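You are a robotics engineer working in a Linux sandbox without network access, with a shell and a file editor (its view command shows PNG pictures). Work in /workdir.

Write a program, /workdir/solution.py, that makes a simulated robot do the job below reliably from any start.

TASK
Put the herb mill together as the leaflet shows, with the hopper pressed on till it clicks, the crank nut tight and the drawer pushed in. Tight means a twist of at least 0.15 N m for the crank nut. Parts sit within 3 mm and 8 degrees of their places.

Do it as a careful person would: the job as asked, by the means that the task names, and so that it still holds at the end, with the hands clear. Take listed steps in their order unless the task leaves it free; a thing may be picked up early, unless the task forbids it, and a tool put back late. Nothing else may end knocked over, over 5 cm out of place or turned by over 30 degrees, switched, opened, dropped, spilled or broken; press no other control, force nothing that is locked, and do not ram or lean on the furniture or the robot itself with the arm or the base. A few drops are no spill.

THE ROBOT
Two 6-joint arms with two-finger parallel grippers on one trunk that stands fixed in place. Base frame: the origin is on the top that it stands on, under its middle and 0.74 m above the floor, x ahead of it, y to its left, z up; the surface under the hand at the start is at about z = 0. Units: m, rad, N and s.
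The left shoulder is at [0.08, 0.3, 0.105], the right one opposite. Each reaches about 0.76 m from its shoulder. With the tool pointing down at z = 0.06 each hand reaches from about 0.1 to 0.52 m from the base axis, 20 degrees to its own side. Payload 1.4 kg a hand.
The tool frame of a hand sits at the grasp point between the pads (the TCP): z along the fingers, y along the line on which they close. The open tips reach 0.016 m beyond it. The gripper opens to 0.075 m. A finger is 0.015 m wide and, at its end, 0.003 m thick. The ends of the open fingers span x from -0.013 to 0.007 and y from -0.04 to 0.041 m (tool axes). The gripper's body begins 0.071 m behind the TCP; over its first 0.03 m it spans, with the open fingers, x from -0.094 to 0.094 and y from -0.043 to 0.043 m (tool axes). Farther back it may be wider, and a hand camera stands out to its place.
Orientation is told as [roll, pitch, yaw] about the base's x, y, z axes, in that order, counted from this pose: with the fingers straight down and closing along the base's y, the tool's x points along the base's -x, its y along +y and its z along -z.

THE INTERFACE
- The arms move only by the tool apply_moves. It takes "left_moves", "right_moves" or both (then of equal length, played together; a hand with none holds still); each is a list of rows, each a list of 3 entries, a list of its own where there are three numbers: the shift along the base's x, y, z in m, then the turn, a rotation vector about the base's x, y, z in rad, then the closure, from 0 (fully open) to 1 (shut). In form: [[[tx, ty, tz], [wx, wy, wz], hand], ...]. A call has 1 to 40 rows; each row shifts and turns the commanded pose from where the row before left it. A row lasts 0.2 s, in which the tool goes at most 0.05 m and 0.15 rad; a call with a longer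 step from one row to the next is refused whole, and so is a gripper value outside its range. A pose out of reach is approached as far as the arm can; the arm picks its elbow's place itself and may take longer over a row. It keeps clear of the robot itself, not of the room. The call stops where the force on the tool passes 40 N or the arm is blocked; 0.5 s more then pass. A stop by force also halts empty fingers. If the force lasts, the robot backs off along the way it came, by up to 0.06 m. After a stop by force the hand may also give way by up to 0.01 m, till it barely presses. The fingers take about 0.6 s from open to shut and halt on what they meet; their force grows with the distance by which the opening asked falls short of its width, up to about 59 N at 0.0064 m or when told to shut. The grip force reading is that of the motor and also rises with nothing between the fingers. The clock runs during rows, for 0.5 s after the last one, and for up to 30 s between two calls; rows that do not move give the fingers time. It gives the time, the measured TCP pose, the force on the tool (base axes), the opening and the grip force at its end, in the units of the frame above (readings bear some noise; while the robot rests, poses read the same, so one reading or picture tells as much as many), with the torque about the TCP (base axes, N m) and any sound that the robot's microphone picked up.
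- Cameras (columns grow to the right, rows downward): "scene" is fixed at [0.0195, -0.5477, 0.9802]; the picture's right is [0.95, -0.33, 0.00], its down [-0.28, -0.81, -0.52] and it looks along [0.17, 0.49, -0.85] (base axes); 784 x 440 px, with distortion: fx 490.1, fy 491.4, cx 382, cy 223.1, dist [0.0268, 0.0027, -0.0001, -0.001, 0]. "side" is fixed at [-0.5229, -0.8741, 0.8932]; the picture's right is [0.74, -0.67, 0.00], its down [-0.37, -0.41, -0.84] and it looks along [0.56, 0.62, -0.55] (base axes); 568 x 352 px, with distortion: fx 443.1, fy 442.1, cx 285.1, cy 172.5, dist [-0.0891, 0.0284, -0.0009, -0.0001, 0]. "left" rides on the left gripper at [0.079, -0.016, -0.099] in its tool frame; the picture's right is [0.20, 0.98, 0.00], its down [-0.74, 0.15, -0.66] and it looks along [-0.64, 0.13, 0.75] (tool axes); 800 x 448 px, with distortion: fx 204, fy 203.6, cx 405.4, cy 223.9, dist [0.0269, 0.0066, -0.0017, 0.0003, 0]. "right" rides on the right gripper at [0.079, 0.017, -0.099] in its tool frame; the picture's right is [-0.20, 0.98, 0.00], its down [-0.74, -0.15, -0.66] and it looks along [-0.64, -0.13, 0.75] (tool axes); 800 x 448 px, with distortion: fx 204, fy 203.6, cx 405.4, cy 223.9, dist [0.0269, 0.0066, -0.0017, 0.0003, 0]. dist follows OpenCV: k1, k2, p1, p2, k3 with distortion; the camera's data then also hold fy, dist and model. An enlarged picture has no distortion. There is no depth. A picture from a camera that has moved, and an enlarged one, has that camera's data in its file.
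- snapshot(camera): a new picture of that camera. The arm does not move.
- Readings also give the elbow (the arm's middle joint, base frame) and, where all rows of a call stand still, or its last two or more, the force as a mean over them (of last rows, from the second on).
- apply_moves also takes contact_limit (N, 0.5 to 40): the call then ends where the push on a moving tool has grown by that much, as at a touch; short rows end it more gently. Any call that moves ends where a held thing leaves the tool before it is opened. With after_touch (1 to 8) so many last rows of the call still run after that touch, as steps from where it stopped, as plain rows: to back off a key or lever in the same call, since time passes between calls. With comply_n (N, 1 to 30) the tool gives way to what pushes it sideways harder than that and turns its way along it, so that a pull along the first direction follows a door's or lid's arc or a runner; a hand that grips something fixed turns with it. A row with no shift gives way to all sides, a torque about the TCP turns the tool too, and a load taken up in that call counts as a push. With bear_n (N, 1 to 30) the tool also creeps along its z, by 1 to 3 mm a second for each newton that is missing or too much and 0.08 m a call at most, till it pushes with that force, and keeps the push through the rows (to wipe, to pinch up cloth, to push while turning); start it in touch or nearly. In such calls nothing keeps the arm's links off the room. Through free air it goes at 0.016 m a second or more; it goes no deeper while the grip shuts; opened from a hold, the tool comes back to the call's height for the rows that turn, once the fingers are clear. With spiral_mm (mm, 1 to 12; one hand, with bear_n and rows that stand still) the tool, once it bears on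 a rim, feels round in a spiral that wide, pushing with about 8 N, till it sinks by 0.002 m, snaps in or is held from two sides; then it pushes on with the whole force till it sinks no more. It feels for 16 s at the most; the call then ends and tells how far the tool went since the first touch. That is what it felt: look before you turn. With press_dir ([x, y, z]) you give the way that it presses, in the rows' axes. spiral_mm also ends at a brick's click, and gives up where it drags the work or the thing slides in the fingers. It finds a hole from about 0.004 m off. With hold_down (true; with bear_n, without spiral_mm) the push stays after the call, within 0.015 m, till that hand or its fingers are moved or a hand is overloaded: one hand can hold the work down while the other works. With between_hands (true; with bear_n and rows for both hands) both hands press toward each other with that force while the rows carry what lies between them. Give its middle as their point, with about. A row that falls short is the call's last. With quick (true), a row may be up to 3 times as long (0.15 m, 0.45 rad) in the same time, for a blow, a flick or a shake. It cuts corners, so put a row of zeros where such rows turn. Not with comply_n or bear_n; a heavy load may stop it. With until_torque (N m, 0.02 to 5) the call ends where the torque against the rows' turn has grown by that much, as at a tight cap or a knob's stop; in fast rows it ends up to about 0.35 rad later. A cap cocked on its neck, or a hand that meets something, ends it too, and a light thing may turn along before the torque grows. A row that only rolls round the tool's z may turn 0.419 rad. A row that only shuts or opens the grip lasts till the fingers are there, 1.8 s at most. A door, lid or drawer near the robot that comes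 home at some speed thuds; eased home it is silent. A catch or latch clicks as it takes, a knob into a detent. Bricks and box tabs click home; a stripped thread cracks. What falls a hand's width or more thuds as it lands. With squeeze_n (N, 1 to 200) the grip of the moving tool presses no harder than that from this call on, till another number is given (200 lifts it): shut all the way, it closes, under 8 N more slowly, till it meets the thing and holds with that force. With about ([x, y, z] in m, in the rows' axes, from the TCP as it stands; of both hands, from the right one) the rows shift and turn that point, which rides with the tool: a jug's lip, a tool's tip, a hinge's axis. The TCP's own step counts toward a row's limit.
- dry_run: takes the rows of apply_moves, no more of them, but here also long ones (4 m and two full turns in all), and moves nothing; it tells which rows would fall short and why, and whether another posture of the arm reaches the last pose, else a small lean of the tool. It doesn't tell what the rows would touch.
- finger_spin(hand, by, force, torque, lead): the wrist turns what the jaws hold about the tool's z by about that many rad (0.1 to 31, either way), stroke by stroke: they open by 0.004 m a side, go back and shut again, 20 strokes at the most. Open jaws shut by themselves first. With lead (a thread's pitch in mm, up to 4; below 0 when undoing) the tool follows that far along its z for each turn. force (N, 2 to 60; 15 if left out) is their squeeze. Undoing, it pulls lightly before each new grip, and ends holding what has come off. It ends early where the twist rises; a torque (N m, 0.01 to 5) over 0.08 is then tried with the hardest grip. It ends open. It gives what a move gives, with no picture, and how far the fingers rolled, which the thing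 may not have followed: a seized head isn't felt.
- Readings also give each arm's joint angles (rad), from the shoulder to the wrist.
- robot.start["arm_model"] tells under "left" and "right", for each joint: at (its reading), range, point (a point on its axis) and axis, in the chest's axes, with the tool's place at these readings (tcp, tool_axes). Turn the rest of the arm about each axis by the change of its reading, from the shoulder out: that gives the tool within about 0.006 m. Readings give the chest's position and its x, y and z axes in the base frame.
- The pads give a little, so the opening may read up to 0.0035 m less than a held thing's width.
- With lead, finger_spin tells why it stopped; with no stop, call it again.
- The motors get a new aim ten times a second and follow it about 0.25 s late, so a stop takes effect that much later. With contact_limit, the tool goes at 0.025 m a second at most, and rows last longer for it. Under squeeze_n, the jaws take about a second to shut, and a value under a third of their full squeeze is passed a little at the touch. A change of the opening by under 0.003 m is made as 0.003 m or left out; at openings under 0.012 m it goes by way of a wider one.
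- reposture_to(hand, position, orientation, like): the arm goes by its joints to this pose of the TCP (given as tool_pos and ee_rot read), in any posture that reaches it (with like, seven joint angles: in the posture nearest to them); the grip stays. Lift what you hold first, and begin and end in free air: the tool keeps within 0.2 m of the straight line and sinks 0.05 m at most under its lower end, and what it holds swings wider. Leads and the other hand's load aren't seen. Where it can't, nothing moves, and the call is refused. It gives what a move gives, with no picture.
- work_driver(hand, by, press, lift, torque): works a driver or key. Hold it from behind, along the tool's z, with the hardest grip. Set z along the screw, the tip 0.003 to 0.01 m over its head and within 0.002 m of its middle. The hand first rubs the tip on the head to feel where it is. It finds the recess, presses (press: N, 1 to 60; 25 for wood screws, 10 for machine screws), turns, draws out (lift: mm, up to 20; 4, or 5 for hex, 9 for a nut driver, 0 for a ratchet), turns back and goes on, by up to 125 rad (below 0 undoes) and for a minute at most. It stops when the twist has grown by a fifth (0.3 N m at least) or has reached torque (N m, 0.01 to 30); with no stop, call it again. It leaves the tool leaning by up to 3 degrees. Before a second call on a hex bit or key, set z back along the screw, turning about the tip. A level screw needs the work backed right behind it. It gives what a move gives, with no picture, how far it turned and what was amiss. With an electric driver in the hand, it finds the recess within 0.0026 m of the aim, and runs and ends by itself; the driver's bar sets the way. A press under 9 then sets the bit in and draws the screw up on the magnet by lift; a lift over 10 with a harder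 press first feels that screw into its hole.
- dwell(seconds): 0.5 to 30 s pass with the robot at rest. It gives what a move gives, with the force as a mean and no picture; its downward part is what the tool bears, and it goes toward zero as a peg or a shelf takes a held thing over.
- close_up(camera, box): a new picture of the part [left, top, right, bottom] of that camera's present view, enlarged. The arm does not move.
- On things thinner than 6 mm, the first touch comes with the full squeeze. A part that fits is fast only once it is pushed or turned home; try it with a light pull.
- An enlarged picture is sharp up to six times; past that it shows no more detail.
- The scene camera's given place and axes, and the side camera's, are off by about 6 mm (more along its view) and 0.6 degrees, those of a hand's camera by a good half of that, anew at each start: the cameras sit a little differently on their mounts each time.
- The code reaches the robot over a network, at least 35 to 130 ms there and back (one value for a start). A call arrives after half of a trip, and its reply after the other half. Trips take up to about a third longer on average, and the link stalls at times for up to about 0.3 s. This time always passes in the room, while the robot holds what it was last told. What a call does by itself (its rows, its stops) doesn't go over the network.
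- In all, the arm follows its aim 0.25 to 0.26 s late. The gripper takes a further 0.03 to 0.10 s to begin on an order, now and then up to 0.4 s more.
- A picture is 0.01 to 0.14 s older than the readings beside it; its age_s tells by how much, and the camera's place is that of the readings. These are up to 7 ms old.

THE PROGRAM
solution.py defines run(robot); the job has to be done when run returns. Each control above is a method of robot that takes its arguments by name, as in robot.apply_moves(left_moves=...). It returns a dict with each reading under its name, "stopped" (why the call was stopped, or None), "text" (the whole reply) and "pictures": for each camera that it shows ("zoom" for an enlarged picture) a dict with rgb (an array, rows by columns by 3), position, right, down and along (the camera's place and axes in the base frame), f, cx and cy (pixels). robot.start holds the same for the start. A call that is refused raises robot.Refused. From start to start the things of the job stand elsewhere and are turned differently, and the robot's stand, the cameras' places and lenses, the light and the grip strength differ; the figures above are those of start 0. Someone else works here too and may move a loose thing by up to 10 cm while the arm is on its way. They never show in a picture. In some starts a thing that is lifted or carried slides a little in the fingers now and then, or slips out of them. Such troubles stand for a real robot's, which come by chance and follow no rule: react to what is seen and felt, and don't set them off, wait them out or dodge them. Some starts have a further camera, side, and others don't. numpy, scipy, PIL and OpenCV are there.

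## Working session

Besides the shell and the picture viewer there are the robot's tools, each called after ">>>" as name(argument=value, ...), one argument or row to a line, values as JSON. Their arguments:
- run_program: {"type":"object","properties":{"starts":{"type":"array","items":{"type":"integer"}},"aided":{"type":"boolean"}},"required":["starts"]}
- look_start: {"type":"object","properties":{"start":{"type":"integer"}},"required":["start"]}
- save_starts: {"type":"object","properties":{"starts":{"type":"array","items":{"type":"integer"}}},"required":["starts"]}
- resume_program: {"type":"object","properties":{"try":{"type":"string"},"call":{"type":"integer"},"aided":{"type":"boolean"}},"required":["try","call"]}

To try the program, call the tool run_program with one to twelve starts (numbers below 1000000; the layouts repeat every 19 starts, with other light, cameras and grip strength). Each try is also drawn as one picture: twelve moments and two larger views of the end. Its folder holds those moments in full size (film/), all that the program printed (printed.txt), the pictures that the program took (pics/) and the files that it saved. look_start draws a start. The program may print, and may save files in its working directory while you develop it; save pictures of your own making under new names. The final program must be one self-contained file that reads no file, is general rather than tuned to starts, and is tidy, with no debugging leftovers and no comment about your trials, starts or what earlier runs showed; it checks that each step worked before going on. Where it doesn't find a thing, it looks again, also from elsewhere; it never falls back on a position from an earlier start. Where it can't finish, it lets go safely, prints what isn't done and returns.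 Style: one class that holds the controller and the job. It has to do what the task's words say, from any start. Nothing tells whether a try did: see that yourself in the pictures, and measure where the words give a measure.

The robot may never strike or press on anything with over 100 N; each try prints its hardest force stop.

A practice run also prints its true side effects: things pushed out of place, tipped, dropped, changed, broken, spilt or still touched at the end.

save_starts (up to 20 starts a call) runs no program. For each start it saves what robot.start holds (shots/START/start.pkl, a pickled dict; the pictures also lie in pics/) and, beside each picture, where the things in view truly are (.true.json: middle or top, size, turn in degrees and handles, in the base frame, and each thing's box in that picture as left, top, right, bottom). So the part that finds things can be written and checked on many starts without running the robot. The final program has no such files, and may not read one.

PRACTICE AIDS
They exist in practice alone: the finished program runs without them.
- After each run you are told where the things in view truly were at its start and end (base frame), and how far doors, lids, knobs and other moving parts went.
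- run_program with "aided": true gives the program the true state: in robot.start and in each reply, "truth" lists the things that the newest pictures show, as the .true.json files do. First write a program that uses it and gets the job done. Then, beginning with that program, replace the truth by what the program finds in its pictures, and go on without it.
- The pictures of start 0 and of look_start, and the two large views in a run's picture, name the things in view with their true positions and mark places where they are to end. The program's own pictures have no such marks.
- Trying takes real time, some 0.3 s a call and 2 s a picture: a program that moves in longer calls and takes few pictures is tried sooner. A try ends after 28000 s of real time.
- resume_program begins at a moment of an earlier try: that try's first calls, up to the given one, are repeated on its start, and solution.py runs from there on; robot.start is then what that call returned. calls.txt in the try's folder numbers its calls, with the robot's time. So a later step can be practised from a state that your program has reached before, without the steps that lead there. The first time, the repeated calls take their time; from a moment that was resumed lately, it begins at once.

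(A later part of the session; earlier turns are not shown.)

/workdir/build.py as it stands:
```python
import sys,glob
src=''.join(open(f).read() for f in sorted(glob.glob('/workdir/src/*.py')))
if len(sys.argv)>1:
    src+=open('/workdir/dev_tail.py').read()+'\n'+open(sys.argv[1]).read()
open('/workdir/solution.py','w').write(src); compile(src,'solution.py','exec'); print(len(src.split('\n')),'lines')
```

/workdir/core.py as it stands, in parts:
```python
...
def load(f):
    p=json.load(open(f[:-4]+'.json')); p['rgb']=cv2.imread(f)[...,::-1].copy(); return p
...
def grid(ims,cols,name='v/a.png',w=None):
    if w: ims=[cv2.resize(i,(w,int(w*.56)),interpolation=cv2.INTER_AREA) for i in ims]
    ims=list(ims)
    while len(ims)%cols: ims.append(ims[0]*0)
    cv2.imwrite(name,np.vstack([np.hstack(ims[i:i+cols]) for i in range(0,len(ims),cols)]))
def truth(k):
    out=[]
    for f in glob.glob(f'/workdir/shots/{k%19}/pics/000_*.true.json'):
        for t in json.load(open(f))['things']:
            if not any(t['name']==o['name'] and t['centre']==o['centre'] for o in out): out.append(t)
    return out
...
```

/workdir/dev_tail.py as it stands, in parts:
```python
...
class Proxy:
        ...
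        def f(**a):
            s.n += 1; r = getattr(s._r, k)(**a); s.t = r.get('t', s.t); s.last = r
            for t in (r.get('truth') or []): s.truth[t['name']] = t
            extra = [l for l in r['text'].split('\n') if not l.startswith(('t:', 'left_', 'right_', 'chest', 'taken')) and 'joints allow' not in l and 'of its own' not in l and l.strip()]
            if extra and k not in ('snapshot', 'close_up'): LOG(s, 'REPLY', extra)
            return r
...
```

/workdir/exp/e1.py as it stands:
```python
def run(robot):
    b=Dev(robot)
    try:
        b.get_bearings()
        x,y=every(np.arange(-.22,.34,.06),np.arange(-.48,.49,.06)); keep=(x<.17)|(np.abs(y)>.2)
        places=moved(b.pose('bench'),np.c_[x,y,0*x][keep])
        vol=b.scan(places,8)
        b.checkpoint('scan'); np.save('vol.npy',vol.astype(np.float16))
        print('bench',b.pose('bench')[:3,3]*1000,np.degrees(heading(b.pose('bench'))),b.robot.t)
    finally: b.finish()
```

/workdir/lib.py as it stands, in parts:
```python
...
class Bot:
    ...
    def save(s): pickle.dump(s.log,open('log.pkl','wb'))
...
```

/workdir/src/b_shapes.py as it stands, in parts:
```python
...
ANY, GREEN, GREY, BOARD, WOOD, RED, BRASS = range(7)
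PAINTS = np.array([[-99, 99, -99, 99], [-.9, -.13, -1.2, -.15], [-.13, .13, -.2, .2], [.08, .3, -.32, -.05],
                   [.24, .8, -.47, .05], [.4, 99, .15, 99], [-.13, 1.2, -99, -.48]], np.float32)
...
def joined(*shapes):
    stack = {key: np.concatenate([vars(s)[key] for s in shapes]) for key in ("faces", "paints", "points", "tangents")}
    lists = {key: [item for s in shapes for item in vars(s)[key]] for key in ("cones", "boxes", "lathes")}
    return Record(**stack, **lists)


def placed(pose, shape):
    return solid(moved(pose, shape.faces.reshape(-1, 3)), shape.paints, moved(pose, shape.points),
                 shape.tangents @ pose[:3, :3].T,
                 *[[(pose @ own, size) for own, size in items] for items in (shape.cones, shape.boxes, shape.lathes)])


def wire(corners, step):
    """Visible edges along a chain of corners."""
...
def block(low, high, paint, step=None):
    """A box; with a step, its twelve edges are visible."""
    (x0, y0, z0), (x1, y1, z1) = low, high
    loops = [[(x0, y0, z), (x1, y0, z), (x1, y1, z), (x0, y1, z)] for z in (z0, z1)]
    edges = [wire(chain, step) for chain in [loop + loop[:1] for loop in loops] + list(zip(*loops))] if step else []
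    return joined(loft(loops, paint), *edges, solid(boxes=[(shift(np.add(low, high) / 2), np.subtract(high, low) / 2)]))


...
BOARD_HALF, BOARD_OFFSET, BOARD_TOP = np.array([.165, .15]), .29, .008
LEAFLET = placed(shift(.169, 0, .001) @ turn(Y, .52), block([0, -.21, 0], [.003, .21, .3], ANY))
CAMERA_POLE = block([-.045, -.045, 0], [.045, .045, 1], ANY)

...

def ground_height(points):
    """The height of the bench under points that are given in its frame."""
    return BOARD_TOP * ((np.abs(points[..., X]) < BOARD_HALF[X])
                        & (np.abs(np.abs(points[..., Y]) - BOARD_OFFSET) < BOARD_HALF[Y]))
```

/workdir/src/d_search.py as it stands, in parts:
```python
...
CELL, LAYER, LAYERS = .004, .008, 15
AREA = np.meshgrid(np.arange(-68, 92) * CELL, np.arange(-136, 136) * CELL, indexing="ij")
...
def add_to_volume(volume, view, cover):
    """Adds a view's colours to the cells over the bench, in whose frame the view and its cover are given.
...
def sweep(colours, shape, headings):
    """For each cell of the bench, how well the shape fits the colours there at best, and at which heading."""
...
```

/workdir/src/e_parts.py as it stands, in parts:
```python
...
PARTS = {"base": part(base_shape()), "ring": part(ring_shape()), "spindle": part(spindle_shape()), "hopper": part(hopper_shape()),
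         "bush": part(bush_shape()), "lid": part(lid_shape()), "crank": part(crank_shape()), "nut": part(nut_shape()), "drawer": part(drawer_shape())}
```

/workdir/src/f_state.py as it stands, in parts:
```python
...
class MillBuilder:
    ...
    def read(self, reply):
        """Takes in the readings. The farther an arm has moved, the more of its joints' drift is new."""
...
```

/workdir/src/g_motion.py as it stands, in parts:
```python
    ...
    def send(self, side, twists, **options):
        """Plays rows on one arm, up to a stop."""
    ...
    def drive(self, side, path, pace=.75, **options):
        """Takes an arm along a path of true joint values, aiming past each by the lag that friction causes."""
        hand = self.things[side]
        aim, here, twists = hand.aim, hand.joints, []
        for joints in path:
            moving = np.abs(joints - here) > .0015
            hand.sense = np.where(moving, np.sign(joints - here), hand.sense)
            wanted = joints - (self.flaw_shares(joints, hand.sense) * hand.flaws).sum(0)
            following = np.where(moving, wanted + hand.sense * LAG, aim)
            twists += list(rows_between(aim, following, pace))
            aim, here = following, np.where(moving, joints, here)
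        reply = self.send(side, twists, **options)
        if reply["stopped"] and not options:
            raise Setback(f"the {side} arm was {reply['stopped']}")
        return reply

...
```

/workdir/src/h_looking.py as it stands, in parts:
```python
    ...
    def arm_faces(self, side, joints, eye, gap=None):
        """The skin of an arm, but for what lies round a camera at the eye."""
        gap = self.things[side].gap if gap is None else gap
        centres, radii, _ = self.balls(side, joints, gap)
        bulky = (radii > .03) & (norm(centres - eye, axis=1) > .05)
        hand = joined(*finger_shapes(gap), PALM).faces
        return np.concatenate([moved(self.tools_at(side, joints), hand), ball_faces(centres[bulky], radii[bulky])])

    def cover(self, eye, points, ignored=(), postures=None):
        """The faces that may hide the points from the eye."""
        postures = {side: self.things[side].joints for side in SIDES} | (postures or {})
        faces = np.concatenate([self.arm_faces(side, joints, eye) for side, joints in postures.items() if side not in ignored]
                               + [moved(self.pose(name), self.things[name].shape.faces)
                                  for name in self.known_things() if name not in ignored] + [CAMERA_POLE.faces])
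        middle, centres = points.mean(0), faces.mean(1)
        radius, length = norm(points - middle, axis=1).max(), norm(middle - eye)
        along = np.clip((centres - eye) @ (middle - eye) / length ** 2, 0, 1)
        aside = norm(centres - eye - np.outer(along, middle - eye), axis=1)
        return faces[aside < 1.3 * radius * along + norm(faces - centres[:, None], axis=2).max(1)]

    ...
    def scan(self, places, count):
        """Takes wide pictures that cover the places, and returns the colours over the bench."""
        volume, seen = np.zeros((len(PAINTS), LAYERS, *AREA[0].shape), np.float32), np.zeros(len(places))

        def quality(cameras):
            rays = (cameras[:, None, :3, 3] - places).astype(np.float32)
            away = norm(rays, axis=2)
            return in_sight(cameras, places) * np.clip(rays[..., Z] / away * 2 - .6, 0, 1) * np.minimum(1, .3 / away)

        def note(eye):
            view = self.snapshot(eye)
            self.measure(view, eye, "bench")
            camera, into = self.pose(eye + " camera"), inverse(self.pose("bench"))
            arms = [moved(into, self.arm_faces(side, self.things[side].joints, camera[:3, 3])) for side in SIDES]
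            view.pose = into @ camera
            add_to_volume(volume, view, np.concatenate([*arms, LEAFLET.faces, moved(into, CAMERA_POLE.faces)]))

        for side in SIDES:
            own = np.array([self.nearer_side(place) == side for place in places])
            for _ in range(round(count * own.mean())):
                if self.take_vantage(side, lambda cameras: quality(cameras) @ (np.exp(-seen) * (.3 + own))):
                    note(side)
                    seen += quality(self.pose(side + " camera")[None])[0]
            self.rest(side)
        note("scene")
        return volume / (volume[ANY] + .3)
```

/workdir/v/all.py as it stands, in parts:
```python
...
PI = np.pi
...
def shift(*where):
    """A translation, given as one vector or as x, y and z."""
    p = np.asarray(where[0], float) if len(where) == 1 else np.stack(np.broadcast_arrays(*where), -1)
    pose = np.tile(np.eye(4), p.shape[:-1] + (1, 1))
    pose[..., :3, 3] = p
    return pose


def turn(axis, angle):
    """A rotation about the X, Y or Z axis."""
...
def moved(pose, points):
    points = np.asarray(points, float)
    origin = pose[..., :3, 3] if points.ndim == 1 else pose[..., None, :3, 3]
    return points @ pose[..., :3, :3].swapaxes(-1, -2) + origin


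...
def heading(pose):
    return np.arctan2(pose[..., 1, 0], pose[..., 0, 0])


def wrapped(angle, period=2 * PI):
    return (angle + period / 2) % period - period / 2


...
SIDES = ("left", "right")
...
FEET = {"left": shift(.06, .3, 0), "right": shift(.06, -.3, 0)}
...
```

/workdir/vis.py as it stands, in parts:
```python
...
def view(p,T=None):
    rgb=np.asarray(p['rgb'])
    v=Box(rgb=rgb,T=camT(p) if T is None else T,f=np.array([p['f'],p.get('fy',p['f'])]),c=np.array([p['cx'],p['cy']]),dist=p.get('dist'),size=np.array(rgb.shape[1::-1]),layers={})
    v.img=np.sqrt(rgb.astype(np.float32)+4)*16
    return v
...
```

```bash
cd /workdir; cut -c1-220 runs/009_start0/log.txt; cat > ov.py <<'E'
import sys,cv2,numpy as np,glob,os
# usage: ov.py RUN_startK cols width first [last | more...]   overlays by call number
if os.path.exists('v/a.png'): os.remove('v/a.png')
d='runs/'+sys.argv[1].replace('_','_start'); cols=int(sys.argv[2]); w=int(sys.argv[3]); fs=sorted(glob.glob(d+'/ov/*.jpg')); sel=[]
for a in sys.argv[4:]:
    lo,hi=(a.split('-')*2)[:2]; sel+=[f for f in fs if int(lo)<=int(os.path.basename(f)[:4])<=int(hi)]
ims=[cv2.resize(cv2.imread(f),(w,int(w*.56)),interpolation=cv2.INTER_AREA) for f in sel]
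while len(ims)%cols: ims.append(ims[0]*0)
cv2.imwrite('v/a.png',np.vstack([np.hstack(ims[i:i+cols]) for i in range(0,len(ims),cols)]))
E
python3 ov.py 009_0 4 480 0-99
```

```text
   1    1.9 drive left by [-0.  0. 80.] to [397.7 292.6 193. ] err [ 1.6 -0.4 -0.3  1.5 -2.2 -0.3] dq [-1.9  4.4 -4.5 -2.1 -1.8 -1.3] F [ 0.6 -0.3 -0.3] 
   3    2.9   match left left score 0.55 sur 4 n 145 d [  0.1   0.4   1.4  -0.3 -12.9  -6.2] sd [3.1 3.1 3.1 7.  7.  7. ] px/mm 6.0
   4    4.3 drive right by [-0.  0. 70.] to [ 397.8 -293.7  191.2] err [ 2.2  0.1 -0.1 -1.3 -5.1  0.2] dq [ 1.   4.2 -5.  -4.3  1.5  0.5] F [ 2.2 -0.3  0.9] 
   6    5.3   match right right score 0.60 sur 4 n 142 d [-2.5 -3.8  3.1 -1.9 -2.7  4.7] sd [3.1 3.1 3.1 7.  7.  7. ] px/mm 6.0
   7    7.0 drive left by [-142.6    7.9   63. ] to [257.2 300.  256.1] err [-5.3  0.5  3.2 -2.9 -9.4 -0.8] dq [  8.1 -17.8  -4.9  13.4   7.8   5.3] F [-0.9 -1.2  3.5] 
   8    8.5 drive right by [-144.8   -6.7   63.7] to [ 257.2 -300.   256.1] err [-5.1 -1.   4.5 -2.7 -8.4 -3.4] dq [ -2.8 -13.4 -13.2  18.1   2.5  -1.1] F [-1.9  1.5  2.6] 
  11    8.5   match scene bench score 0.91 sur 1 n 353 d [-6.  -7.6  9.4  4.1 -0.  -0.8] sd [21.7 21.  10.9 12.  12.  41.8] px/mm 0.4
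  11    8.5   match left bench score 0.88 sur 1 n 113 d [-12.    3.3  -5.4  -0.5  30.1 -15.3] sd [24.7 17.7 18.1 31.5 54.1 44.5] px/mm 0.6
  11    8.5   match right bench score 0.95 sur 0 n 136 d [  0.8  -0.2   0.6 -11.5 -16.   18.9] sd [23.2 16.8 17.6 31.5 54.1 44.1] px/mm 0.6
  12   11.7 drive left by [-20.4  -6.5 -25. ] to [234.4 294.  237.9] err [ -1.7  -1.7   0.1 -10.4  -3.5   9.3] dq [ -9.6  -6.8   2.3  -0.3  -1.3 -21. ] F [2.6 0.9 2.1] 
  13   11.7   match left bench score 0.83 sur 1 n 262 d [ 1.8  0.1  1.3 -3.6  2.1  3.7] sd [ 4.2  3.6  3.7  7.9 11.9  8.5] px/mm 0.4
  14   14.7 drive left by [ 50.5  23.6 -44.6] to [282.8 315.3 192.9] err [ -0.9  -2.3  -4.4 -18.7  19.8   8.1] dq [  2.1  13.1  -3.8   7.   22.9 -15.8] F [0.6 0.5 2.8] 
  15   14.7   match left bench score 0.94 sur 0 n 158 d [ 0.7  0.8  0.6 -0.8  1.7  2.2] sd [ 3.8  2.9  3.8  7.7 12.4  7.6] px/mm 0.5
  16   17.6 drive left by [ -40.6 -161.3   35.7] to [241.8 150.7 224. ] err [-0.1  0.2 -3.   8.7  8.   5.3] dq [ 0.5  7.4  4.2  1.4  1.1 -5.5] F [-0.5  2.3 -3.3] 
  17   17.6   match left bench score 0.85 sur 2 n 271 d [ 3.7  0.9  3.1 -8.6 -2.4  3.5] sd [ 3.5  3.8  4.  10.8  8.4  6.5] px/mm 0.5
  18   20.8 drive left by [ 68.  137.8  55.2] to [308.5 285.1 274.5] err [ -0.8  -0.3  -1.   -3.    6.3 -10.1] dq [ 2.9 -4.4  2.9  1.2 11.2  9.8] F [-0.7  0.7 -1.6] 
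  19   20.8   match left bench score 0.89 sur 1 n 238 d [-2.7  1.  -3.   5.   5.7 -4.4] sd [3.3 2.6 3.2 6.2 7.7 6.8] px/mm 0.4
  20   24.7 drive left by [-54.1  14.2 -17.7] to [253.4 299.3 257.1] err [-1.   1.9  0.6 21.3 -8.4 -8.2] dq [ -7.4  -9.4   4.5  -3.5 -16.5  13.5] F [-0.5 -1.3 -2.3] 
  21   27.5 drive right by [ 76.4 -65.  -17.6] to [ 332.7 -370.3  237.1] err [ -0.3  -0.6  -4.7  11.3  12.6 -26.2] dq [-3.4  6.6 10.1 -5.6  0.6 24.7] F [-2.5  1.1 -4.8] 
  22   27.5   match right bench score 0.82 sur 5 n 264 d [  5.6  -5.   -6.  -12.3  -2.9  -9.4] sd [ 4.7  3.3  4.1  9.4 12.9  8.4] px/mm 0.5
  23   29.4 drive right by [-42.5 -32.    0.3] to [ 286.1 -401.3  234. ] err [ -2.7  -0.4   1.2   9.9 -10.1 -25.8] dq [ -6.4 -10.    1.5   0.   -3.5  22.8] F [0.2 1.5 3.1] 
  24   29.4   match right bench score 0.89 sur 0 n 279 d [-0.6  0.2 -0.2 -0.5  2.5 -0.7] sd [3.4 2.6 2.5 6.1 9.2 6.4] px/mm 0.4
  25   31.4 drive right by [-18.5 149.1 -16.2] to [ 265.1 -252.6  219.1] err [  0.2  -3.3   1.6 -10.8 -15.7   7.7] dq [ -8.2 -11.8   3.8  -1.6   5.6 -21.7] F [ 1.  -1.5  2.6] 
  26   31.4   match right bench score 0.86 sur 2 n 238 d [-0.5  1.2  0.  -1.6 -2.9  9.4] sd [3.6 3.1 3.3 7.5 8.8 7.6] px/mm 0.4
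  27   33.8 drive right by [   6.6 -119.1   12. ] to [ 271.5 -375.8  232.4] err [ -1.7   1.6   0.3  25.9 -12.1  -9.7] dq [ -1.4  -8.1  -3.1   3.3 -15.7  21.5] F [0.  1.6 3.3] 
  28   33.8   match right bench score 0.87 sur 1 n 204 d [ 0.8 -0.3 -1.  -2.6  2.5 -5.9] sd [3.3 2.1 3.  4.9 9.  6.5] px/mm 0.5
  29   38.0 drive right by [-11.2  71.7  24.8] to [ 258.8 -302.   257.6] err [ 1.3 -1.1 -3.9 -6.7 14.1  1.2] dq [-0.5  8.7  8.5 -3.1  4.4 -5.3] F [-0.6  1.4 -4.1] 
  30   38.0   match scene bench score 0.91 sur 0 n 354 d [-0.2 -0.3  0.5  0.2  0.3  0.1] sd [0.9 1.2 2.  2.8 4.2 2. ] px/mm 0.4
  30   38.0 cpu 3.476315293
```

View /workdir/v/a.png

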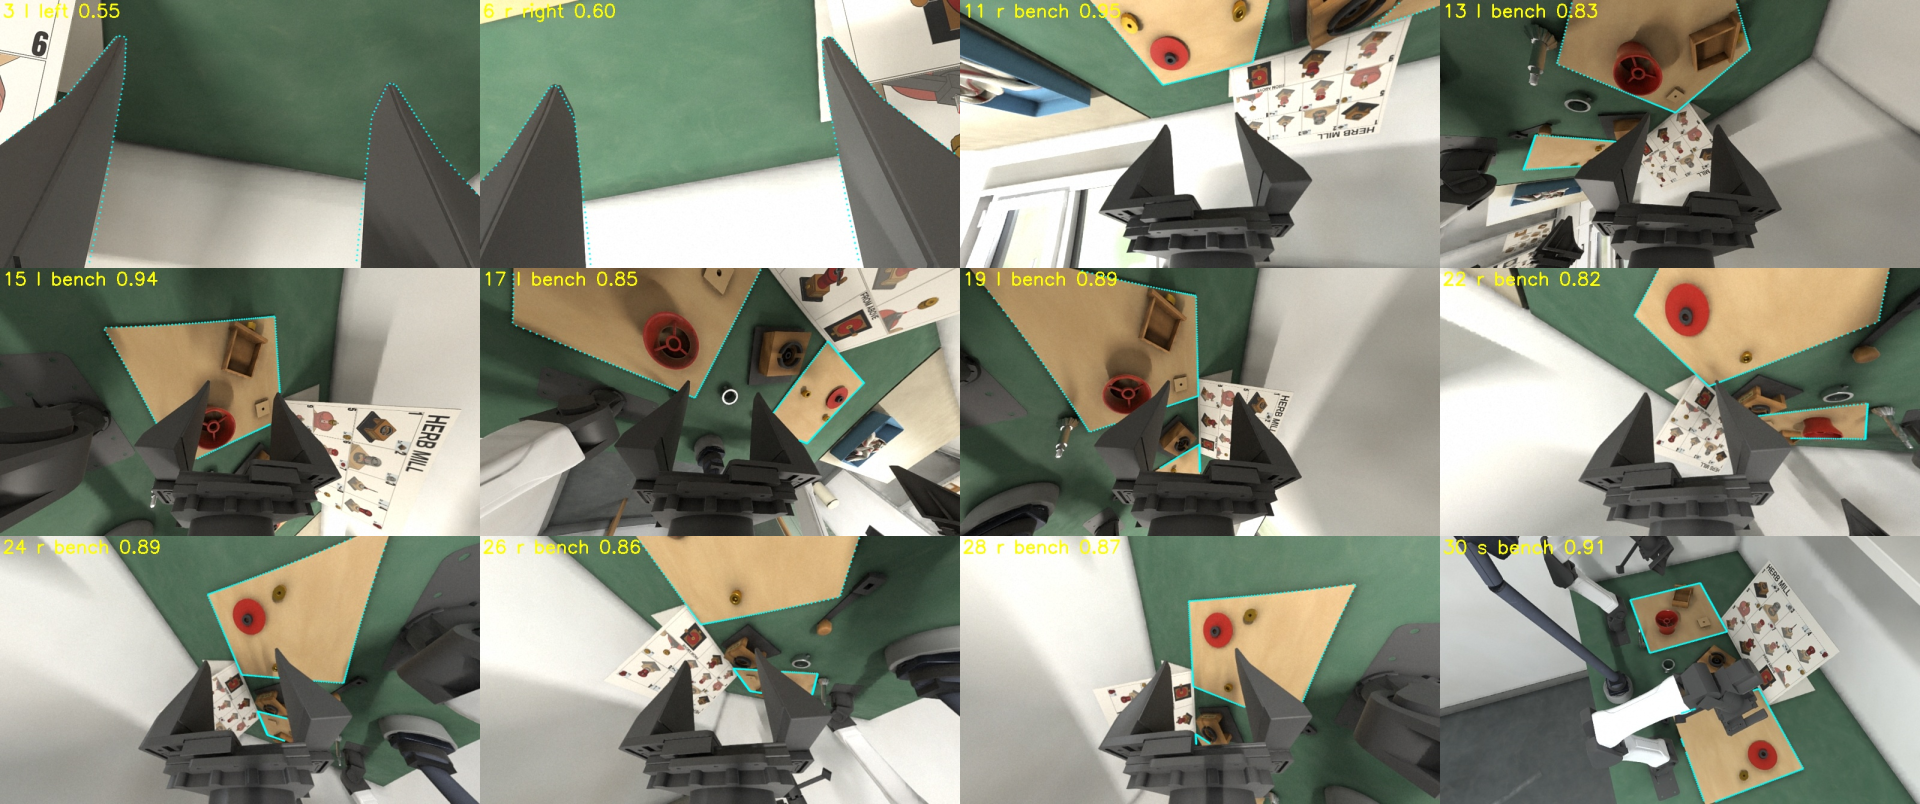

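```bash
cd /workdir; cat > t_sweep.py <<'E'
from core import *
NAME={'base':'mill base','ring':'ring burr','spindle':'burr spindle','hopper':'mill hopper','bush':'bearing bush','lid':'hopper lid','crank':'mill crank','nut':'crank nut','drawer':'mill drawer'}
for d in sys.argv[1:]:
    k=int(d.split('start')[-1]); vol=np.load(d+'/vol.npy').astype(np.float32); ck=pickle.load(open(glob.glob(d+'/ck_scan*')[0],'rb')); B=ck['things']['bench'].pose
    tr={t['name']:t for t in truth(k)}; ims=[vol[ANY,0],vol[GREY,0],vol[GREY,8]]
    for n,p in PARTS.items():
        t0=time.time(); r,h=sweep(vol,p.shape,np.arange(0,2*PI,PI/12) if n in('base','crank','drawer') else np.zeros(1)); ims.append(r.copy()*1.5); out=[]
        for i in range(4):
            j=np.unravel_index(r.argmax(),r.shape); xy=np.array([AREA[0][j],AREA[1][j],0]); w=moved(B,xy)
            out.append('%.2f(%3.0f|%4.0f)'%(r[j],norm(w[:2]-tr[NAME[n]]['centre'][:2])*1000,np.degrees(wrapped(h[j]+heading(B)-np.radians(tr[NAME[n]]['yaw'])))))
            r[np.hypot(AREA[0]-xy[0],AREA[1]-xy[1])<.03]=-9
        print(k,n.ljust(8),*out,'%.2f'%(time.time()-t0))
    grid([cv2.resize((np.clip(i[::-1,::-1],0,1)*255).astype(np.uint8),None,fx=1.5,fy=1.5) for i in ims],4)
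E
python3 t_sweep.py runs/009_start3 runs/009_start0
```

```text
3 base     0.57( 19|   1) 0.40( 26|  76) 0.35( 71|-104) 0.34( 51|  16) 0.06
3 ring     0.71(114| 148) 0.59(  5| 148) 0.40(576| 148) 0.39( 96| 148) 0.01
3 spindle  0.67(467| 174) 0.67(792| 174) 0.66(473| 174) 0.62(763| 174) 0.01
3 hopper   0.58( 10| -70) 0.45( 33| -70) 0.43(611| -70) 0.37( 67| -70) 0.01
3 bush     0.72(229|-155) 0.67(  6|-155) 0.10(569|-155) 0.07(603|-155) 0.01
3 lid      0.68(  4|  15) 0.45(608|  15) 0.37(676|  15) 0.32( 28|  15) 0.01
3 crank    0.69( 40|  -4) 0.61(261|  86) 0.57(230|  86) 0.48(333| -79) 0.04
3 nut      0.72(222|  40) 0.72(  3|  40) 0.08(794|  40) 0.05(753|  40) 0.01
3 drawer   0.67(  7| 172) 0.57(279| 172) 0.56( 37| 172) 0.50(309| -98) 0.04
0 base     0.45( 13|  -0) 0.38( 30|  75) 0.35( 22| -60) 0.29( 58| -30) 0.04
0 ring     0.71(  2| 126) 0.61(350| 126) 0.53(428| 126) 0.44(227| 126) 0.01
0 spindle  0.60(568|  -5) 0.58(904|  -5) 0.57(466|  -5) 0.56(735|  -5) 0.01
0 hopper   0.62(  6|  71) 0.61(612|  71) 0.37( 32|  71) 0.30( 35|  71) 0.01
0 bush     0.65(211|  63) 0.62(  4|  63) 0.25(632|  63) 0.08(654|  63) 0.01
0 lid      0.85(  2| -75) 0.41(614| -75) 0.33( 32| -75) 0.32( 30| -75) 0.01
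0 crank    0.72( 43|   2) 0.54(170|  32) 0.49(187| -28) 0.46(286| 137) 0.04
0 nut      0.71(205| 161) 0.67(  2| 161) 0.32(826| 161) 0.07(850| 161) 0.01
0 drawer   0.68(  6|  -0) 0.48( 32| 165) 0.45(377| 165) 0.44( 31| 180) 0.04
```

View /workdir/v/a.png

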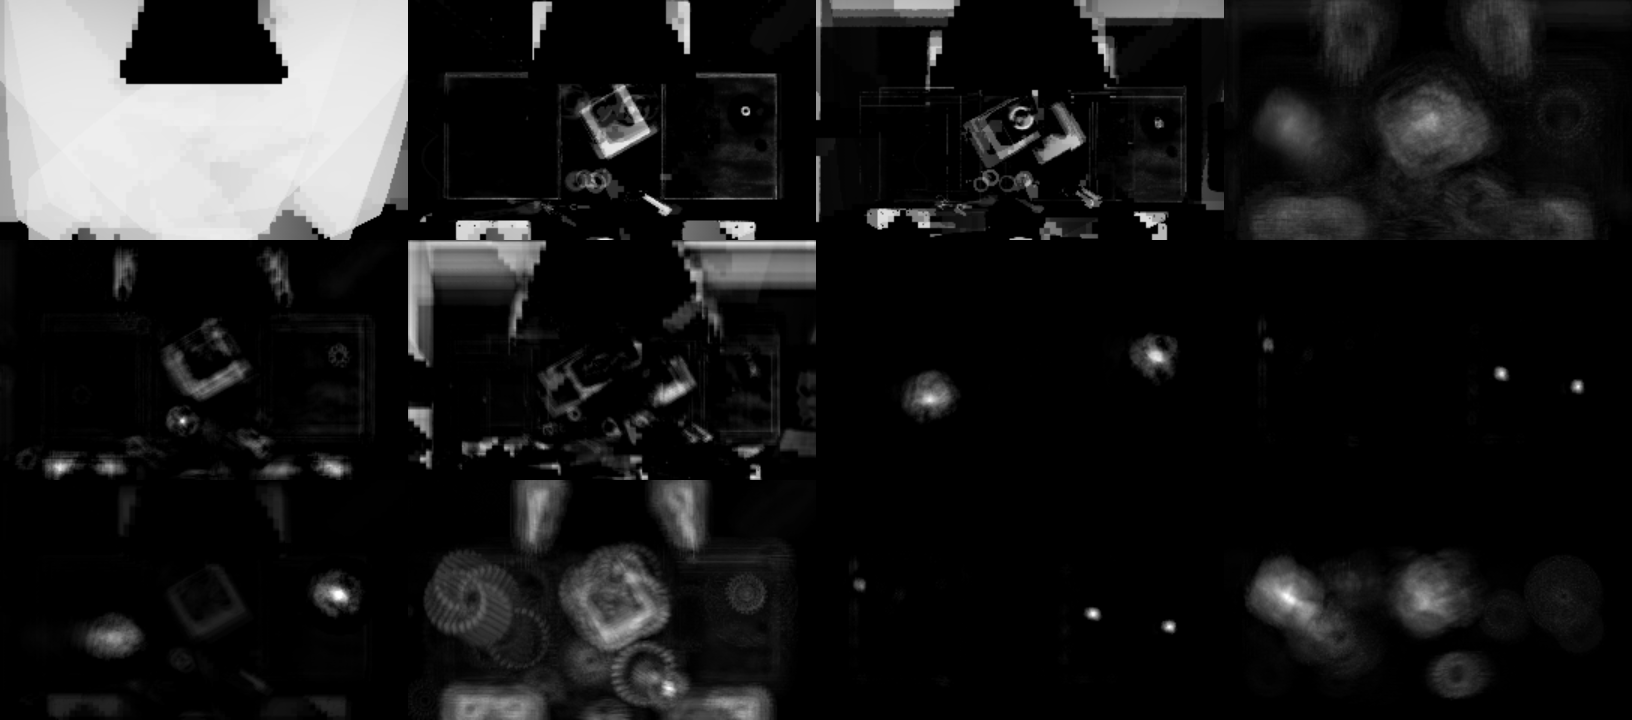

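```bash
cd /workdir; python3 - <<'E'
s=open('src/b_shapes.py').read()
a=s.index('LEAFLET = placed'); b=s.index('def ground_height')
s=s[:a]+'''# The leaflet, the walls and the tub, about the point between the boards.
SURROUNDINGS = joined(placed(shift(.169, 0, .001) @ turn(Y, .52), block([0, -.21, 0], [.003, .21, .3], ANY)),
                      block([.2, -.21, 0], [.36, .21, .004], ANY), block([.28, -.21, 0], [.32, .21, .19], ANY),
                      block([.37, -1, 0], [1, 1, 1], ANY), block([-1, .57, 0], [1, 1, 1], ANY),
                      block([-.25, -.95, 0], [.15, -.6, .07], ANY))
# The camera's pole and the plates under the arms.
STAND = joined(block([-.045, -.045, 0], [.045, .045, 1], ANY),
               *[placed(foot, block([-.04, -.103, 0], [.04, .103, .008], ANY)) for foot in FEET.values()])


def bench_shape():
    x, y = BOARD_HALF
    rim = [(x, y, BOARD_TOP), (-x, y, BOARD_TOP), (-x, -y, BOARD_TOP), (x, -y, BOARD_TOP), (x, y, BOARD_TOP)]
    board = joined(block([-x, -y, 0], [x, y, BOARD_TOP], BOARD), wire(rim, .006))
    return joined(placed(shift(0, BOARD_OFFSET, 0), board), placed(shift(0, -BOARD_OFFSET, 0), board), SURROUNDINGS)


'''+s[b:]
open('src/b_shapes.py','w').write(s)
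s=open('src/g_motion.py').read().replace('CAMERA_POLE','STAND'); open('src/g_motion.py','w').write(s)
s=open('src/h_looking.py').read().replace('[CAMERA_POLE.faces]','[STAND.faces]')
s=s.replace('''and returns the colours over the bench."""
        volume, seen = np.zeros((len(PAINTS), LAYERS, *AREA[0].shape), np.float32), np.zeros(len(places))''','''and returns them as views in the bench's frame."""
        views, seen = [], np.zeros(len(places))''')
s=s.replace('''            arms = [moved(into, self.arm_faces(side, self.things[side].joints, camera[:3, 3])) for side in SIDES]
            view.pose = into @ camera
            add_to_volume(volume, view, np.concatenate([*arms, LEAFLET.faces, moved(into, CAMERA_POLE.faces)]))''','''            robot = [self.arm_faces(side, self.things[side].joints, camera[:3, 3]) for side in SIDES] + [STAND.faces]
            view.pose, view.cover, view.layers = into @ camera, moved(into, np.concatenate(robot)), {}
            views.append(view)''')
s=s.replace("        return volume / (volume[ANY] + .3)","        return views")
open('src/h_looking.py','w').write(s)
s=open('src/g_motion.py').read()
s=s.replace('''        reply = self.send(side, twists, **options)
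        if reply["stopped"] and not options:''','''        if len(twists) > 3:
            twists[-1:] = [twists[-1] * .75, twists[-1] * .25]
        reply = self.send(side, twists, **options)
        if reply["stopped"] and not options:''')
open('src/g_motion.py','w').write(s)
s=open('exp/e1.py').read()
s=s.replace("vol=b.scan(places,8)","views=b.scan(places,8)").replace("np.save('vol.npy',vol.astype(np.float16))","pickle.dump([(v.rgb,{k:x for k,x in vars(v).items() if k not in('image','rgb','drawn')}) for v in views],open('views.pkl','wb'))")
open('exp/e1.py','w').write(s)
E
python3 build.py exp/e1.py
```

```text
1277 lines
```

>>> run_program(
  starts=[19,10,14,21,27,32,18,25],
)

```text
start 19: the program ran to its end; ended at 12 s after 12 calls; force stops 0; side effects: none; picture: runs/010_start19/film.png
truly, at the start (base frame, m): mill base middle [0.356, -0.025, 0.035], turned -60.0 degrees; ring burr middle [0.2, 0.041, 0.012], turned -126.0 degrees; burr spindle middle [0.13, 0.167, 0.056], turned 5.0 degrees; bearing bush middle [0.327, -0.212, 0.018], turned -63.0 degrees; hopper lid middle [0.378, -0.376, 0.019], turned 75.0 degrees; mill crank middle [0.145, -0.132, 0.017], turned 58.0 degrees; mill drawer middle [0.37, 0.364, 0.027], turned 150.0 degrees; mill hopper middle [0.253, 0.221, 0.038], turned -71.0 degrees; crank nut middle [0.293, -0.415, 0.015], turned -161.0 degrees; parts board middle [0.316, 0.277, 0.009], turned -90.0 degrees; parts board middle [0.318, -0.303, 0.004], turned -90.0 degrees; leaflet middle [0.578, -0.012, 0.133], turned -90.0 degrees
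truly, at the end (base frame, m): mill base middle [0.356, -0.025, 0.035], turned -60.0 degrees; ring burr middle [0.2, 0.041, 0.012], turned -126.0 degrees; burr spindle middle [0.13, 0.167, 0.056], turned 5.0 degrees; bearing bush middle [0.327, -0.212, 0.018], turned -63.0 degrees; hopper lid middle [0.378, -0.376, 0.019], turned 75.0 degrees; mill crank middle [0.145, -0.132, 0.017], turned 58.0 degrees; mill drawer middle [0.37, 0.364, 0.027], turned 150.0 degrees; mill hopper middle [0.253, 0.221, 0.038], turned -71.0 degrees; crank nut middle [0.293, -0.415, 0.015], turned -161.0 degrees; parts board middle [0.318, -0.303, 0.004], turned -90.0 degrees; parts board middle [0.316, 0.277, 0.009], turned -90.0 degrees
bench [318.5 -11.3   0. ] 0.373346768066999 9.6

start 10: the program ran to its end; ended at 12 s after 12 calls; force stops 0; side effects: none; picture: runs/010_start10/film.png
truly, at the start (base frame, m): mill base middle [0.31, -0.113, 0.035], turned -165.0 degrees; ring burr middle [0.345, 0.063, 0.02], turned -71.0 degrees; burr spindle middle [0.616, 0.122, 0.01], turned 127.0 degrees; bearing bush middle [0.4, -0.526, 0.018], turned -90.0 degrees; hopper lid middle [0.433, -0.289, 0.019], turned 138.0 degrees; mill crank middle [0.239, -0.392, 0.025], turned 12.0 degrees; mill drawer middle [0.244, 0.265, 0.027], turned -54.0 degrees; mill hopper middle [0.525, 0.264, 0.038], turned -168.0 degrees; crank nut middle [0.325, -0.278, 0.015], turned -38.0 degrees; parts board middle [0.376, 0.162, 0.009], turned -91.0 degrees; parts board middle [0.364, -0.418, 0.004], turned -91.0 degrees; leaflet middle [0.631, -0.133, 0.133], turned -91.0 degrees
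truly, at the end (base frame, m): mill base middle [0.31, -0.113, 0.035], turned -165.0 degrees; ring burr middle [0.345, 0.063, 0.02], turned -71.0 degrees; burr spindle middle [0.616, 0.122, 0.01], turned 127.0 degrees; bearing bush middle [0.4, -0.526, 0.018], turned -90.0 degrees; hopper lid middle [0.433, -0.289, 0.019], turned 138.0 degrees; mill crank middle [0.239, -0.392, 0.025], turned 12.0 degrees; mill drawer middle [0.244, 0.265, 0.027], turned -54.0 degrees; mill hopper middle [0.525, 0.264, 0.038], turned -168.0 degrees; crank nut middle [0.325, -0.278, 0.015], turned -38.0 degrees; parts board middle [0.364, -0.418, 0.004], turned -91.0 degrees; parts board middle [0.376, 0.162, 0.009], turned -91.0 degrees; leaflet middle [0.631, -0.133, 0.133], turned -91.0 degrees
bench [ 372.1 -128.     0. ] -1.3520427338418484 9.5

start 14: the program ran to its end; ended at 12 s after 12 calls; force stops 0; side effects: none; picture: runs/010_start14/film.png
truly, at the start (base frame, m): mill base middle [0.355, 0.085, 0.035], turned 61.0 degrees; ring burr middle [0.386, 0.301, 0.02], turned 145.0 degrees; burr spindle middle [0.588, 0.33, 0.01], turned -52.0 degrees; bearing bush middle [0.393, -0.289, 0.018], turned -111.0 degrees; hopper lid middle [0.385, -0.379, 0.017], turned 6.0 degrees; mill crank middle [0.182, -0.271, 0.025], turned -52.0 degrees; mill drawer middle [0.196, 0.175, 0.023], turned 5.0 degrees; mill hopper middle [0.398, 0.399, 0.038], turned -174.0 degrees; crank nut middle [0.298, -0.054, 0.007], turned -107.0 degrees; parts board middle [0.346, 0.358, 0.009], turned -90.0 degrees; parts board middle [0.346, -0.222, 0.004], turned -90.0 degrees; leaflet middle [0.607, 0.068, 0.133], turned -90.0 degrees; washing tub middle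 [0.296, -0.685, 0.03], turned -90.0 degrees; tea towel middle [0.279, -0.704, 0.028], its own corners [[0.287, -0.605, 0.009], [0.387, -0.648, 0.005], [0.343, -0.704, 0.035], [0.163, -0.696, 0.005]], 17% lying open
truly, at the end (base frame, m): mill base middle [0.355, 0.085, 0.035], turned 61.0 degrees; ring burr middle [0.386, 0.301, 0.02], turned 145.0 degrees; burr spindle middle [0.588, 0.33, 0.01], turned -52.0 degrees; bearing bush middle [0.393, -0.289, 0.018], turned -111.0 degrees; hopper lid middle [0.385, -0.379, 0.017], turned 6.0 degrees; mill crank middle [0.182, -0.271, 0.025], turned -52.0 degrees; mill drawer middle [0.196, 0.175, 0.023], turned 5.0 degrees; mill hopper middle [0.398, 0.399, 0.038], turned -174.0 degrees; parts board middle [0.346, 0.358, 0.009], turned -90.0 degrees; parts board middle [0.346, -0.222, 0.004], turned -90.0 degrees
bench [344.9  70.4   0. ] 0.41988370172379896 9.9

start 21: the program ran to its end; ended at 29 s after 23 calls; force stops 0; side effects: none; picture: runs/010_start21/film.png
truly, at the start (base frame, m): mill base middle [0.346, 0.087, 0.035], turned 36.0 degrees; ring burr middle [0.457, 0.361, 0.02], turned -65.0 degrees; burr spindle middle [0.359, 0.298, 0.064], turned 156.0 degrees; bearing bush middle [0.401, -0.38, 0.012], turned 175.0 degrees; hopper lid middle [0.397, -0.098, 0.019], turned -113.0 degrees; mill crank middle [0.225, -0.311, 0.025], turned -104.0 degrees; mill drawer middle [0.178, 0.382, 0.026], turned -1.0 degrees; mill hopper middle [0.441, 0.484, 0.038], turned 123.0 degrees; crank nut middle [0.473, -0.237, 0.015], turned 134.0 degrees; parts board middle [0.35, 0.372, 0.009], turned -91.0 degrees; parts board middle [0.344, -0.208, 0.004], turned -91.0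 degrees; leaflet middle [0.608, 0.079, 0.133], turned -91.0 degrees; washing tub middle [0.296, -0.685, 0.03], turned -90.0 degrees; tea towel middle [0.279, -0.704, 0.028], its own corners [[0.287, -0.605, 0.009], [0.387, -0.648, 0.005], [0.343, -0.704, 0.035], [0.163, -0.696, 0.005]], 17% lying open
truly, at the end (base frame, m): mill base middle [0.346, 0.087, 0.035], turned 36.0 degrees; ring burr middle [0.457, 0.361, 0.02], turned -65.0 degrees; burr spindle middle [0.359, 0.298, 0.064], turned 156.0 degrees; bearing bush middle [0.401, -0.38, 0.012], turned 175.0 degrees; hopper lid middle [0.397, -0.098, 0.019], turned -113.0 degrees; mill crank middle [0.225, -0.311, 0.025], turned -104.0 degrees; mill drawer middle [0.178, 0.382, 0.026], turned -1.0 degrees; mill hopper middle [0.441, 0.484, 0.038], turned 123.0 degrees; crank nut middle [0.473, -0.237, 0.015], turned 134.0 degrees; parts board middle [0.35, 0.372, 0.009], turned -91.0 degrees; parts board middle [0.344, -0.208, 0.004], turned -91.0 degrees; leaflet middle [0.608, 0.079, 0.133], turned -91.0 degrees
bench [342.6  82.1  -0. ] -0.379860887311169 28.2

start 27: the program ran to its end; ended at 12 s after 12 calls; force stops 0; side effects: none; picture: runs/010_start27/film.png
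truly, at the start (base frame, m): mill base middle [0.319, 0.085, 0.035], turned 127.0 degrees; ring burr middle [0.2, 0.302, 0.02], turned 7.0 degrees; burr spindle middle [0.469, -0.035, 0.056], turned 99.0 degrees; bearing bush middle [0.209, -0.306, 0.018], turned -117.0 degrees; hopper lid middle [0.248, -0.134, 0.019], turned -179.0 degrees; mill crank middle [0.256, -0.365, 0.025], turned 24.0 degrees; mill drawer middle [0.202, 0.458, 0.027], turned -44.0 degrees; mill hopper middle [0.418, 0.411, 0.038], turned 178.0 degrees; crank nut middle [0.364, -0.304, 0.015], turned 162.0 degrees; parts board middle [0.346, 0.358, 0.009], turned -90.0 degrees; parts board middle [0.346, -0.222, 0.004], turned -90.0 degrees; leaflet middle [0.607, 0.068, 0.133], turned -90.0 degrees; washing tub middle [0.296, -0.685, 0.03], turned -90.0 degrees; tea towel middle [0.279, -0.704, 0.028], its own corners [[0.287, -0.605, 0.009], [0.387, -0.648, 0.005], [0.343, -0.704, 0.035], [0.163, -0.696, 0.005]], 17% lying open
truly, at the end (base frame, m): mill base middle [0.319, 0.085, 0.035], turned 127.0 degrees; ring burr middle [0.2, 0.302, 0.02], turned 7.0 degrees; burr spindle middle [0.469, -0.035, 0.056], turned 99.0 degrees; bearing bush middle [0.209, -0.306, 0.018], turned -117.0 degrees; hopper lid middle [0.248, -0.134, 0.019], turned -179.0 degrees; mill crank middle [0.256, -0.365, 0.025], turned 24.0 degrees; mill drawer middle [0.202, 0.458, 0.027], turned -44.0 degrees; mill hopper middle [0.418, 0.411, 0.038], turned 178.0 degrees; crank nut middle [0.364, -0.304, 0.015], turned 162.0 degrees; parts board middle [0.346, 0.358, 0.009], turned -90.0 degrees; parts board middle [0.346, -0.222, 0.004], turned -90.0 degrees; leaflet middle [0.607, 0.068, 0.133],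 turned -90.0 degrees
bench [349.4  66.3   0. ] -0.2044625191923701 9.4

start 32: the program ran to its end; ended at 10 s after 11 calls; force stops 0; side effects: none; picture: runs/010_start32/film.png
truly, at the start (base frame, m): mill base middle [0.373, 0.257, 0.035], turned -88.0 degrees; ring burr middle [0.263, 0.638, 0.02], turned 75.0 degrees; burr spindle middle [0.259, 0.378, 0.056], turned -27.0 degrees; bearing bush middle [0.169, 0.117, 0.018], turned 51.0 degrees; hopper lid middle [0.366, 0.065, 0.019], turned 9.0 degrees; mill crank middle [0.414, -0.043, 0.025], turned -138.0 degrees; mill drawer middle [0.162, 0.652, 0.027], turned -164.0 degrees; mill hopper middle [0.461, 0.594, 0.038], turned 174.0 degrees; crank nut middle [0.193, -0.083, 0.015], turned -14.0 degrees; leaflet middle [0.578, 0.281, 0.133], turned -91.0 degrees; washing tub middle [0.296, -0.485, 0.03], turned -90.0 degrees; tea towel middle [0.279, -0.504, 0.028], its own corners [[0.287, -0.405, 0.009], [0.387, -0.448, 0.005], [0.343, -0.504, 0.035], [0.163, -0.496, 0.005]], 17% lying open; parts board middle [0.32, 0.574, 0.009], turned -91.0 degrees; parts board middle [0.314, -0.006, 0.004], turned -91.0 degrees
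truly, at the end (base frame, m): mill base middle [0.373, 0.257, 0.035], turned -88.0 degrees; ring burr middle [0.263, 0.638, 0.02], turned 75.0 degrees; burr spindle middle [0.259, 0.378, 0.056], turned -27.0 degrees; bearing bush middle [0.169, 0.117, 0.018], turned 51.0 degrees; hopper lid middle [0.366, 0.065, 0.019], turned 9.0 degrees; mill crank middle [0.414, -0.043, 0.025], turned -138.0 degrees; mill drawer middle [0.162, 0.652, 0.027], turned -164.0 degrees; mill hopper middle [0.461, 0.594, 0.038], turned 174.0 degrees; crank nut middle [0.193, -0.083, 0.015], turned -14.0 degrees; washing tub middle [0.296, -0.485, 0.03], turned -90.0 degrees; tea towel middle [0.279, -0.504, 0.028], its own corners [[0.287, -0.405, 0.009], [0.387, -0.448, 0.005], [0.343, -0.504, 0.035], [0.163, -0.496, 0.005]], 17% lying open; parts board middle [0.314, -0.006, 0.004], turned -91.0 degrees; leaflet middle [0.578, 0.281, 0.133], turned -91.0 degrees; parts board middle [0.32, 0.574, 0.009], turned -91.0 degrees
bench [320.3 283.4   0. ] -0.06757576527518354 7.9

start 18: the program ran to its end; ended at 12 s after 12 calls; force stops 0; side effects: none; picture: runs/010_start18/film.png
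truly, at the start (base frame, m): mill base middle [0.371, 0.096, 0.035], turned 103.0 degrees; ring burr middle [0.308, 0.259, 0.02], turned 102.0 degrees; burr spindle middle [0.313, -0.03, 0.056], turned -159.0 degrees; bearing bush middle [0.202, -0.289, 0.018], turned -115.0 degrees; hopper lid middle [0.19, -0.08, 0.016], turned 12.0 degrees; mill crank middle [0.413, -0.372, 0.025], turned 84.0 degrees; mill drawer middle [0.21, 0.392, 0.027], turned -39.0 degrees; mill hopper middle [0.439, 0.485, 0.038], turned -22.0 degrees; crank nut middle [0.251, -0.264, 0.015], turned -79.0 degrees; parts board middle [0.33, 0.363, 0.009], turned -89.0 degrees; parts board middle [0.344, -0.217, 0.004], turned -89.0 degrees; leaflet middle [0.598, 0.079, 0.133], turned -89.0 degrees; washing tub middle [0.296, -0.685, 0.03], turned -90.0 degrees; tea towel middle [0.279, -0.704, 0.028], its own corners [[0.287, -0.605, 0.009], [0.387, -0.648, 0.005], [0.343, -0.704, 0.035], [0.163, -0.696, 0.005]], 17% lying open
truly, at the end (base frame, m): mill base middle [0.371, 0.096, 0.035], turned 103.0 degrees; ring burr middle [0.308, 0.259, 0.02], turned 102.0 degrees; burr spindle middle [0.313, -0.03, 0.056], turned -159.0 degrees; bearing bush middle [0.202, -0.289, 0.018], turned -115.0 degrees; hopper lid middle [0.19, -0.08, 0.016], turned 12.0 degrees; mill crank middle [0.413, -0.372, 0.025], turned 84.0 degrees; mill drawer middle [0.21, 0.392, 0.027], turned -39.0 degrees; mill hopper middle [0.439, 0.485, 0.038], turned -22.0 degrees; crank nut middle [0.251, -0.264, 0.015], turned -79.0 degrees; parts board middle [0.33, 0.363, 0.009], turned -89.0 degrees; parts board middle [0.344, -0.217, 0.004], turned -89.0 degrees; leaflet middle [0.598, 0.079, 0.133], turned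 -89.0 degrees
bench [334.3  72.1   0. ] 1.2756257935967648 9.8

start 25: the program ran to its end; ended at 12 s after 12 calls; force stops 0; side effects: none; picture: runs/010_start25/film.png
truly, at the start (base frame, m): mill base middle [0.342, -0.013, 0.035], turned -114.0 degrees; ring burr middle [0.354, 0.164, 0.02], turned 64.0 degrees; burr spindle middle [0.417, 0.419, 0.064], turned 78.0 degrees; bearing bush middle [0.286, -0.3, 0.018], turned -165.0 degrees; hopper lid middle [0.42, -0.194, 0.019], turned 41.0 degrees; mill crank middle [0.407, -0.386, 0.025], turned -85.0 degrees; mill drawer middle [0.202, 0.226, 0.027], turned -20.0 degrees; mill hopper middle [0.511, 0.383, 0.036], turned -164.0 degrees; crank nut middle [0.479, -0.384, 0.015], turned -102.0 degrees; parts board middle [0.361, -0.305, 0.004], turned -87.0 degrees; parts board middle [0.336, 0.275, 0.009], turned -88.0 degrees; leaflet middle [0.61, -0.003, 0.133], turned -87.0 degrees
truly, at the end (base frame, m): mill base middle [0.342, -0.013, 0.035], turned -114.0 degrees; ring burr middle [0.354, 0.164, 0.02], turned 64.0 degrees; burr spindle middle [0.417, 0.419, 0.064], turned 78.0 degrees; bearing bush middle [0.286, -0.3, 0.018], turned -165.0 degrees; hopper lid middle [0.42, -0.194, 0.019], turned 41.0 degrees; mill crank middle [0.407, -0.386, 0.025], turned -85.0 degrees; mill drawer middle [0.202, 0.226, 0.027], turned -20.0 degrees; mill hopper middle [0.511, 0.383, 0.036], turned -164.0 degrees; crank nut middle [0.479, -0.384, 0.015], turned -102.0 degrees; parts board middle [0.361, -0.305, 0.004], turned -87.0 degrees; parts board middle [0.336, 0.275, 0.009], turned -88.0 degrees
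bench [344.6 -13.9   0. ] 2.68551099870729 9.5
```

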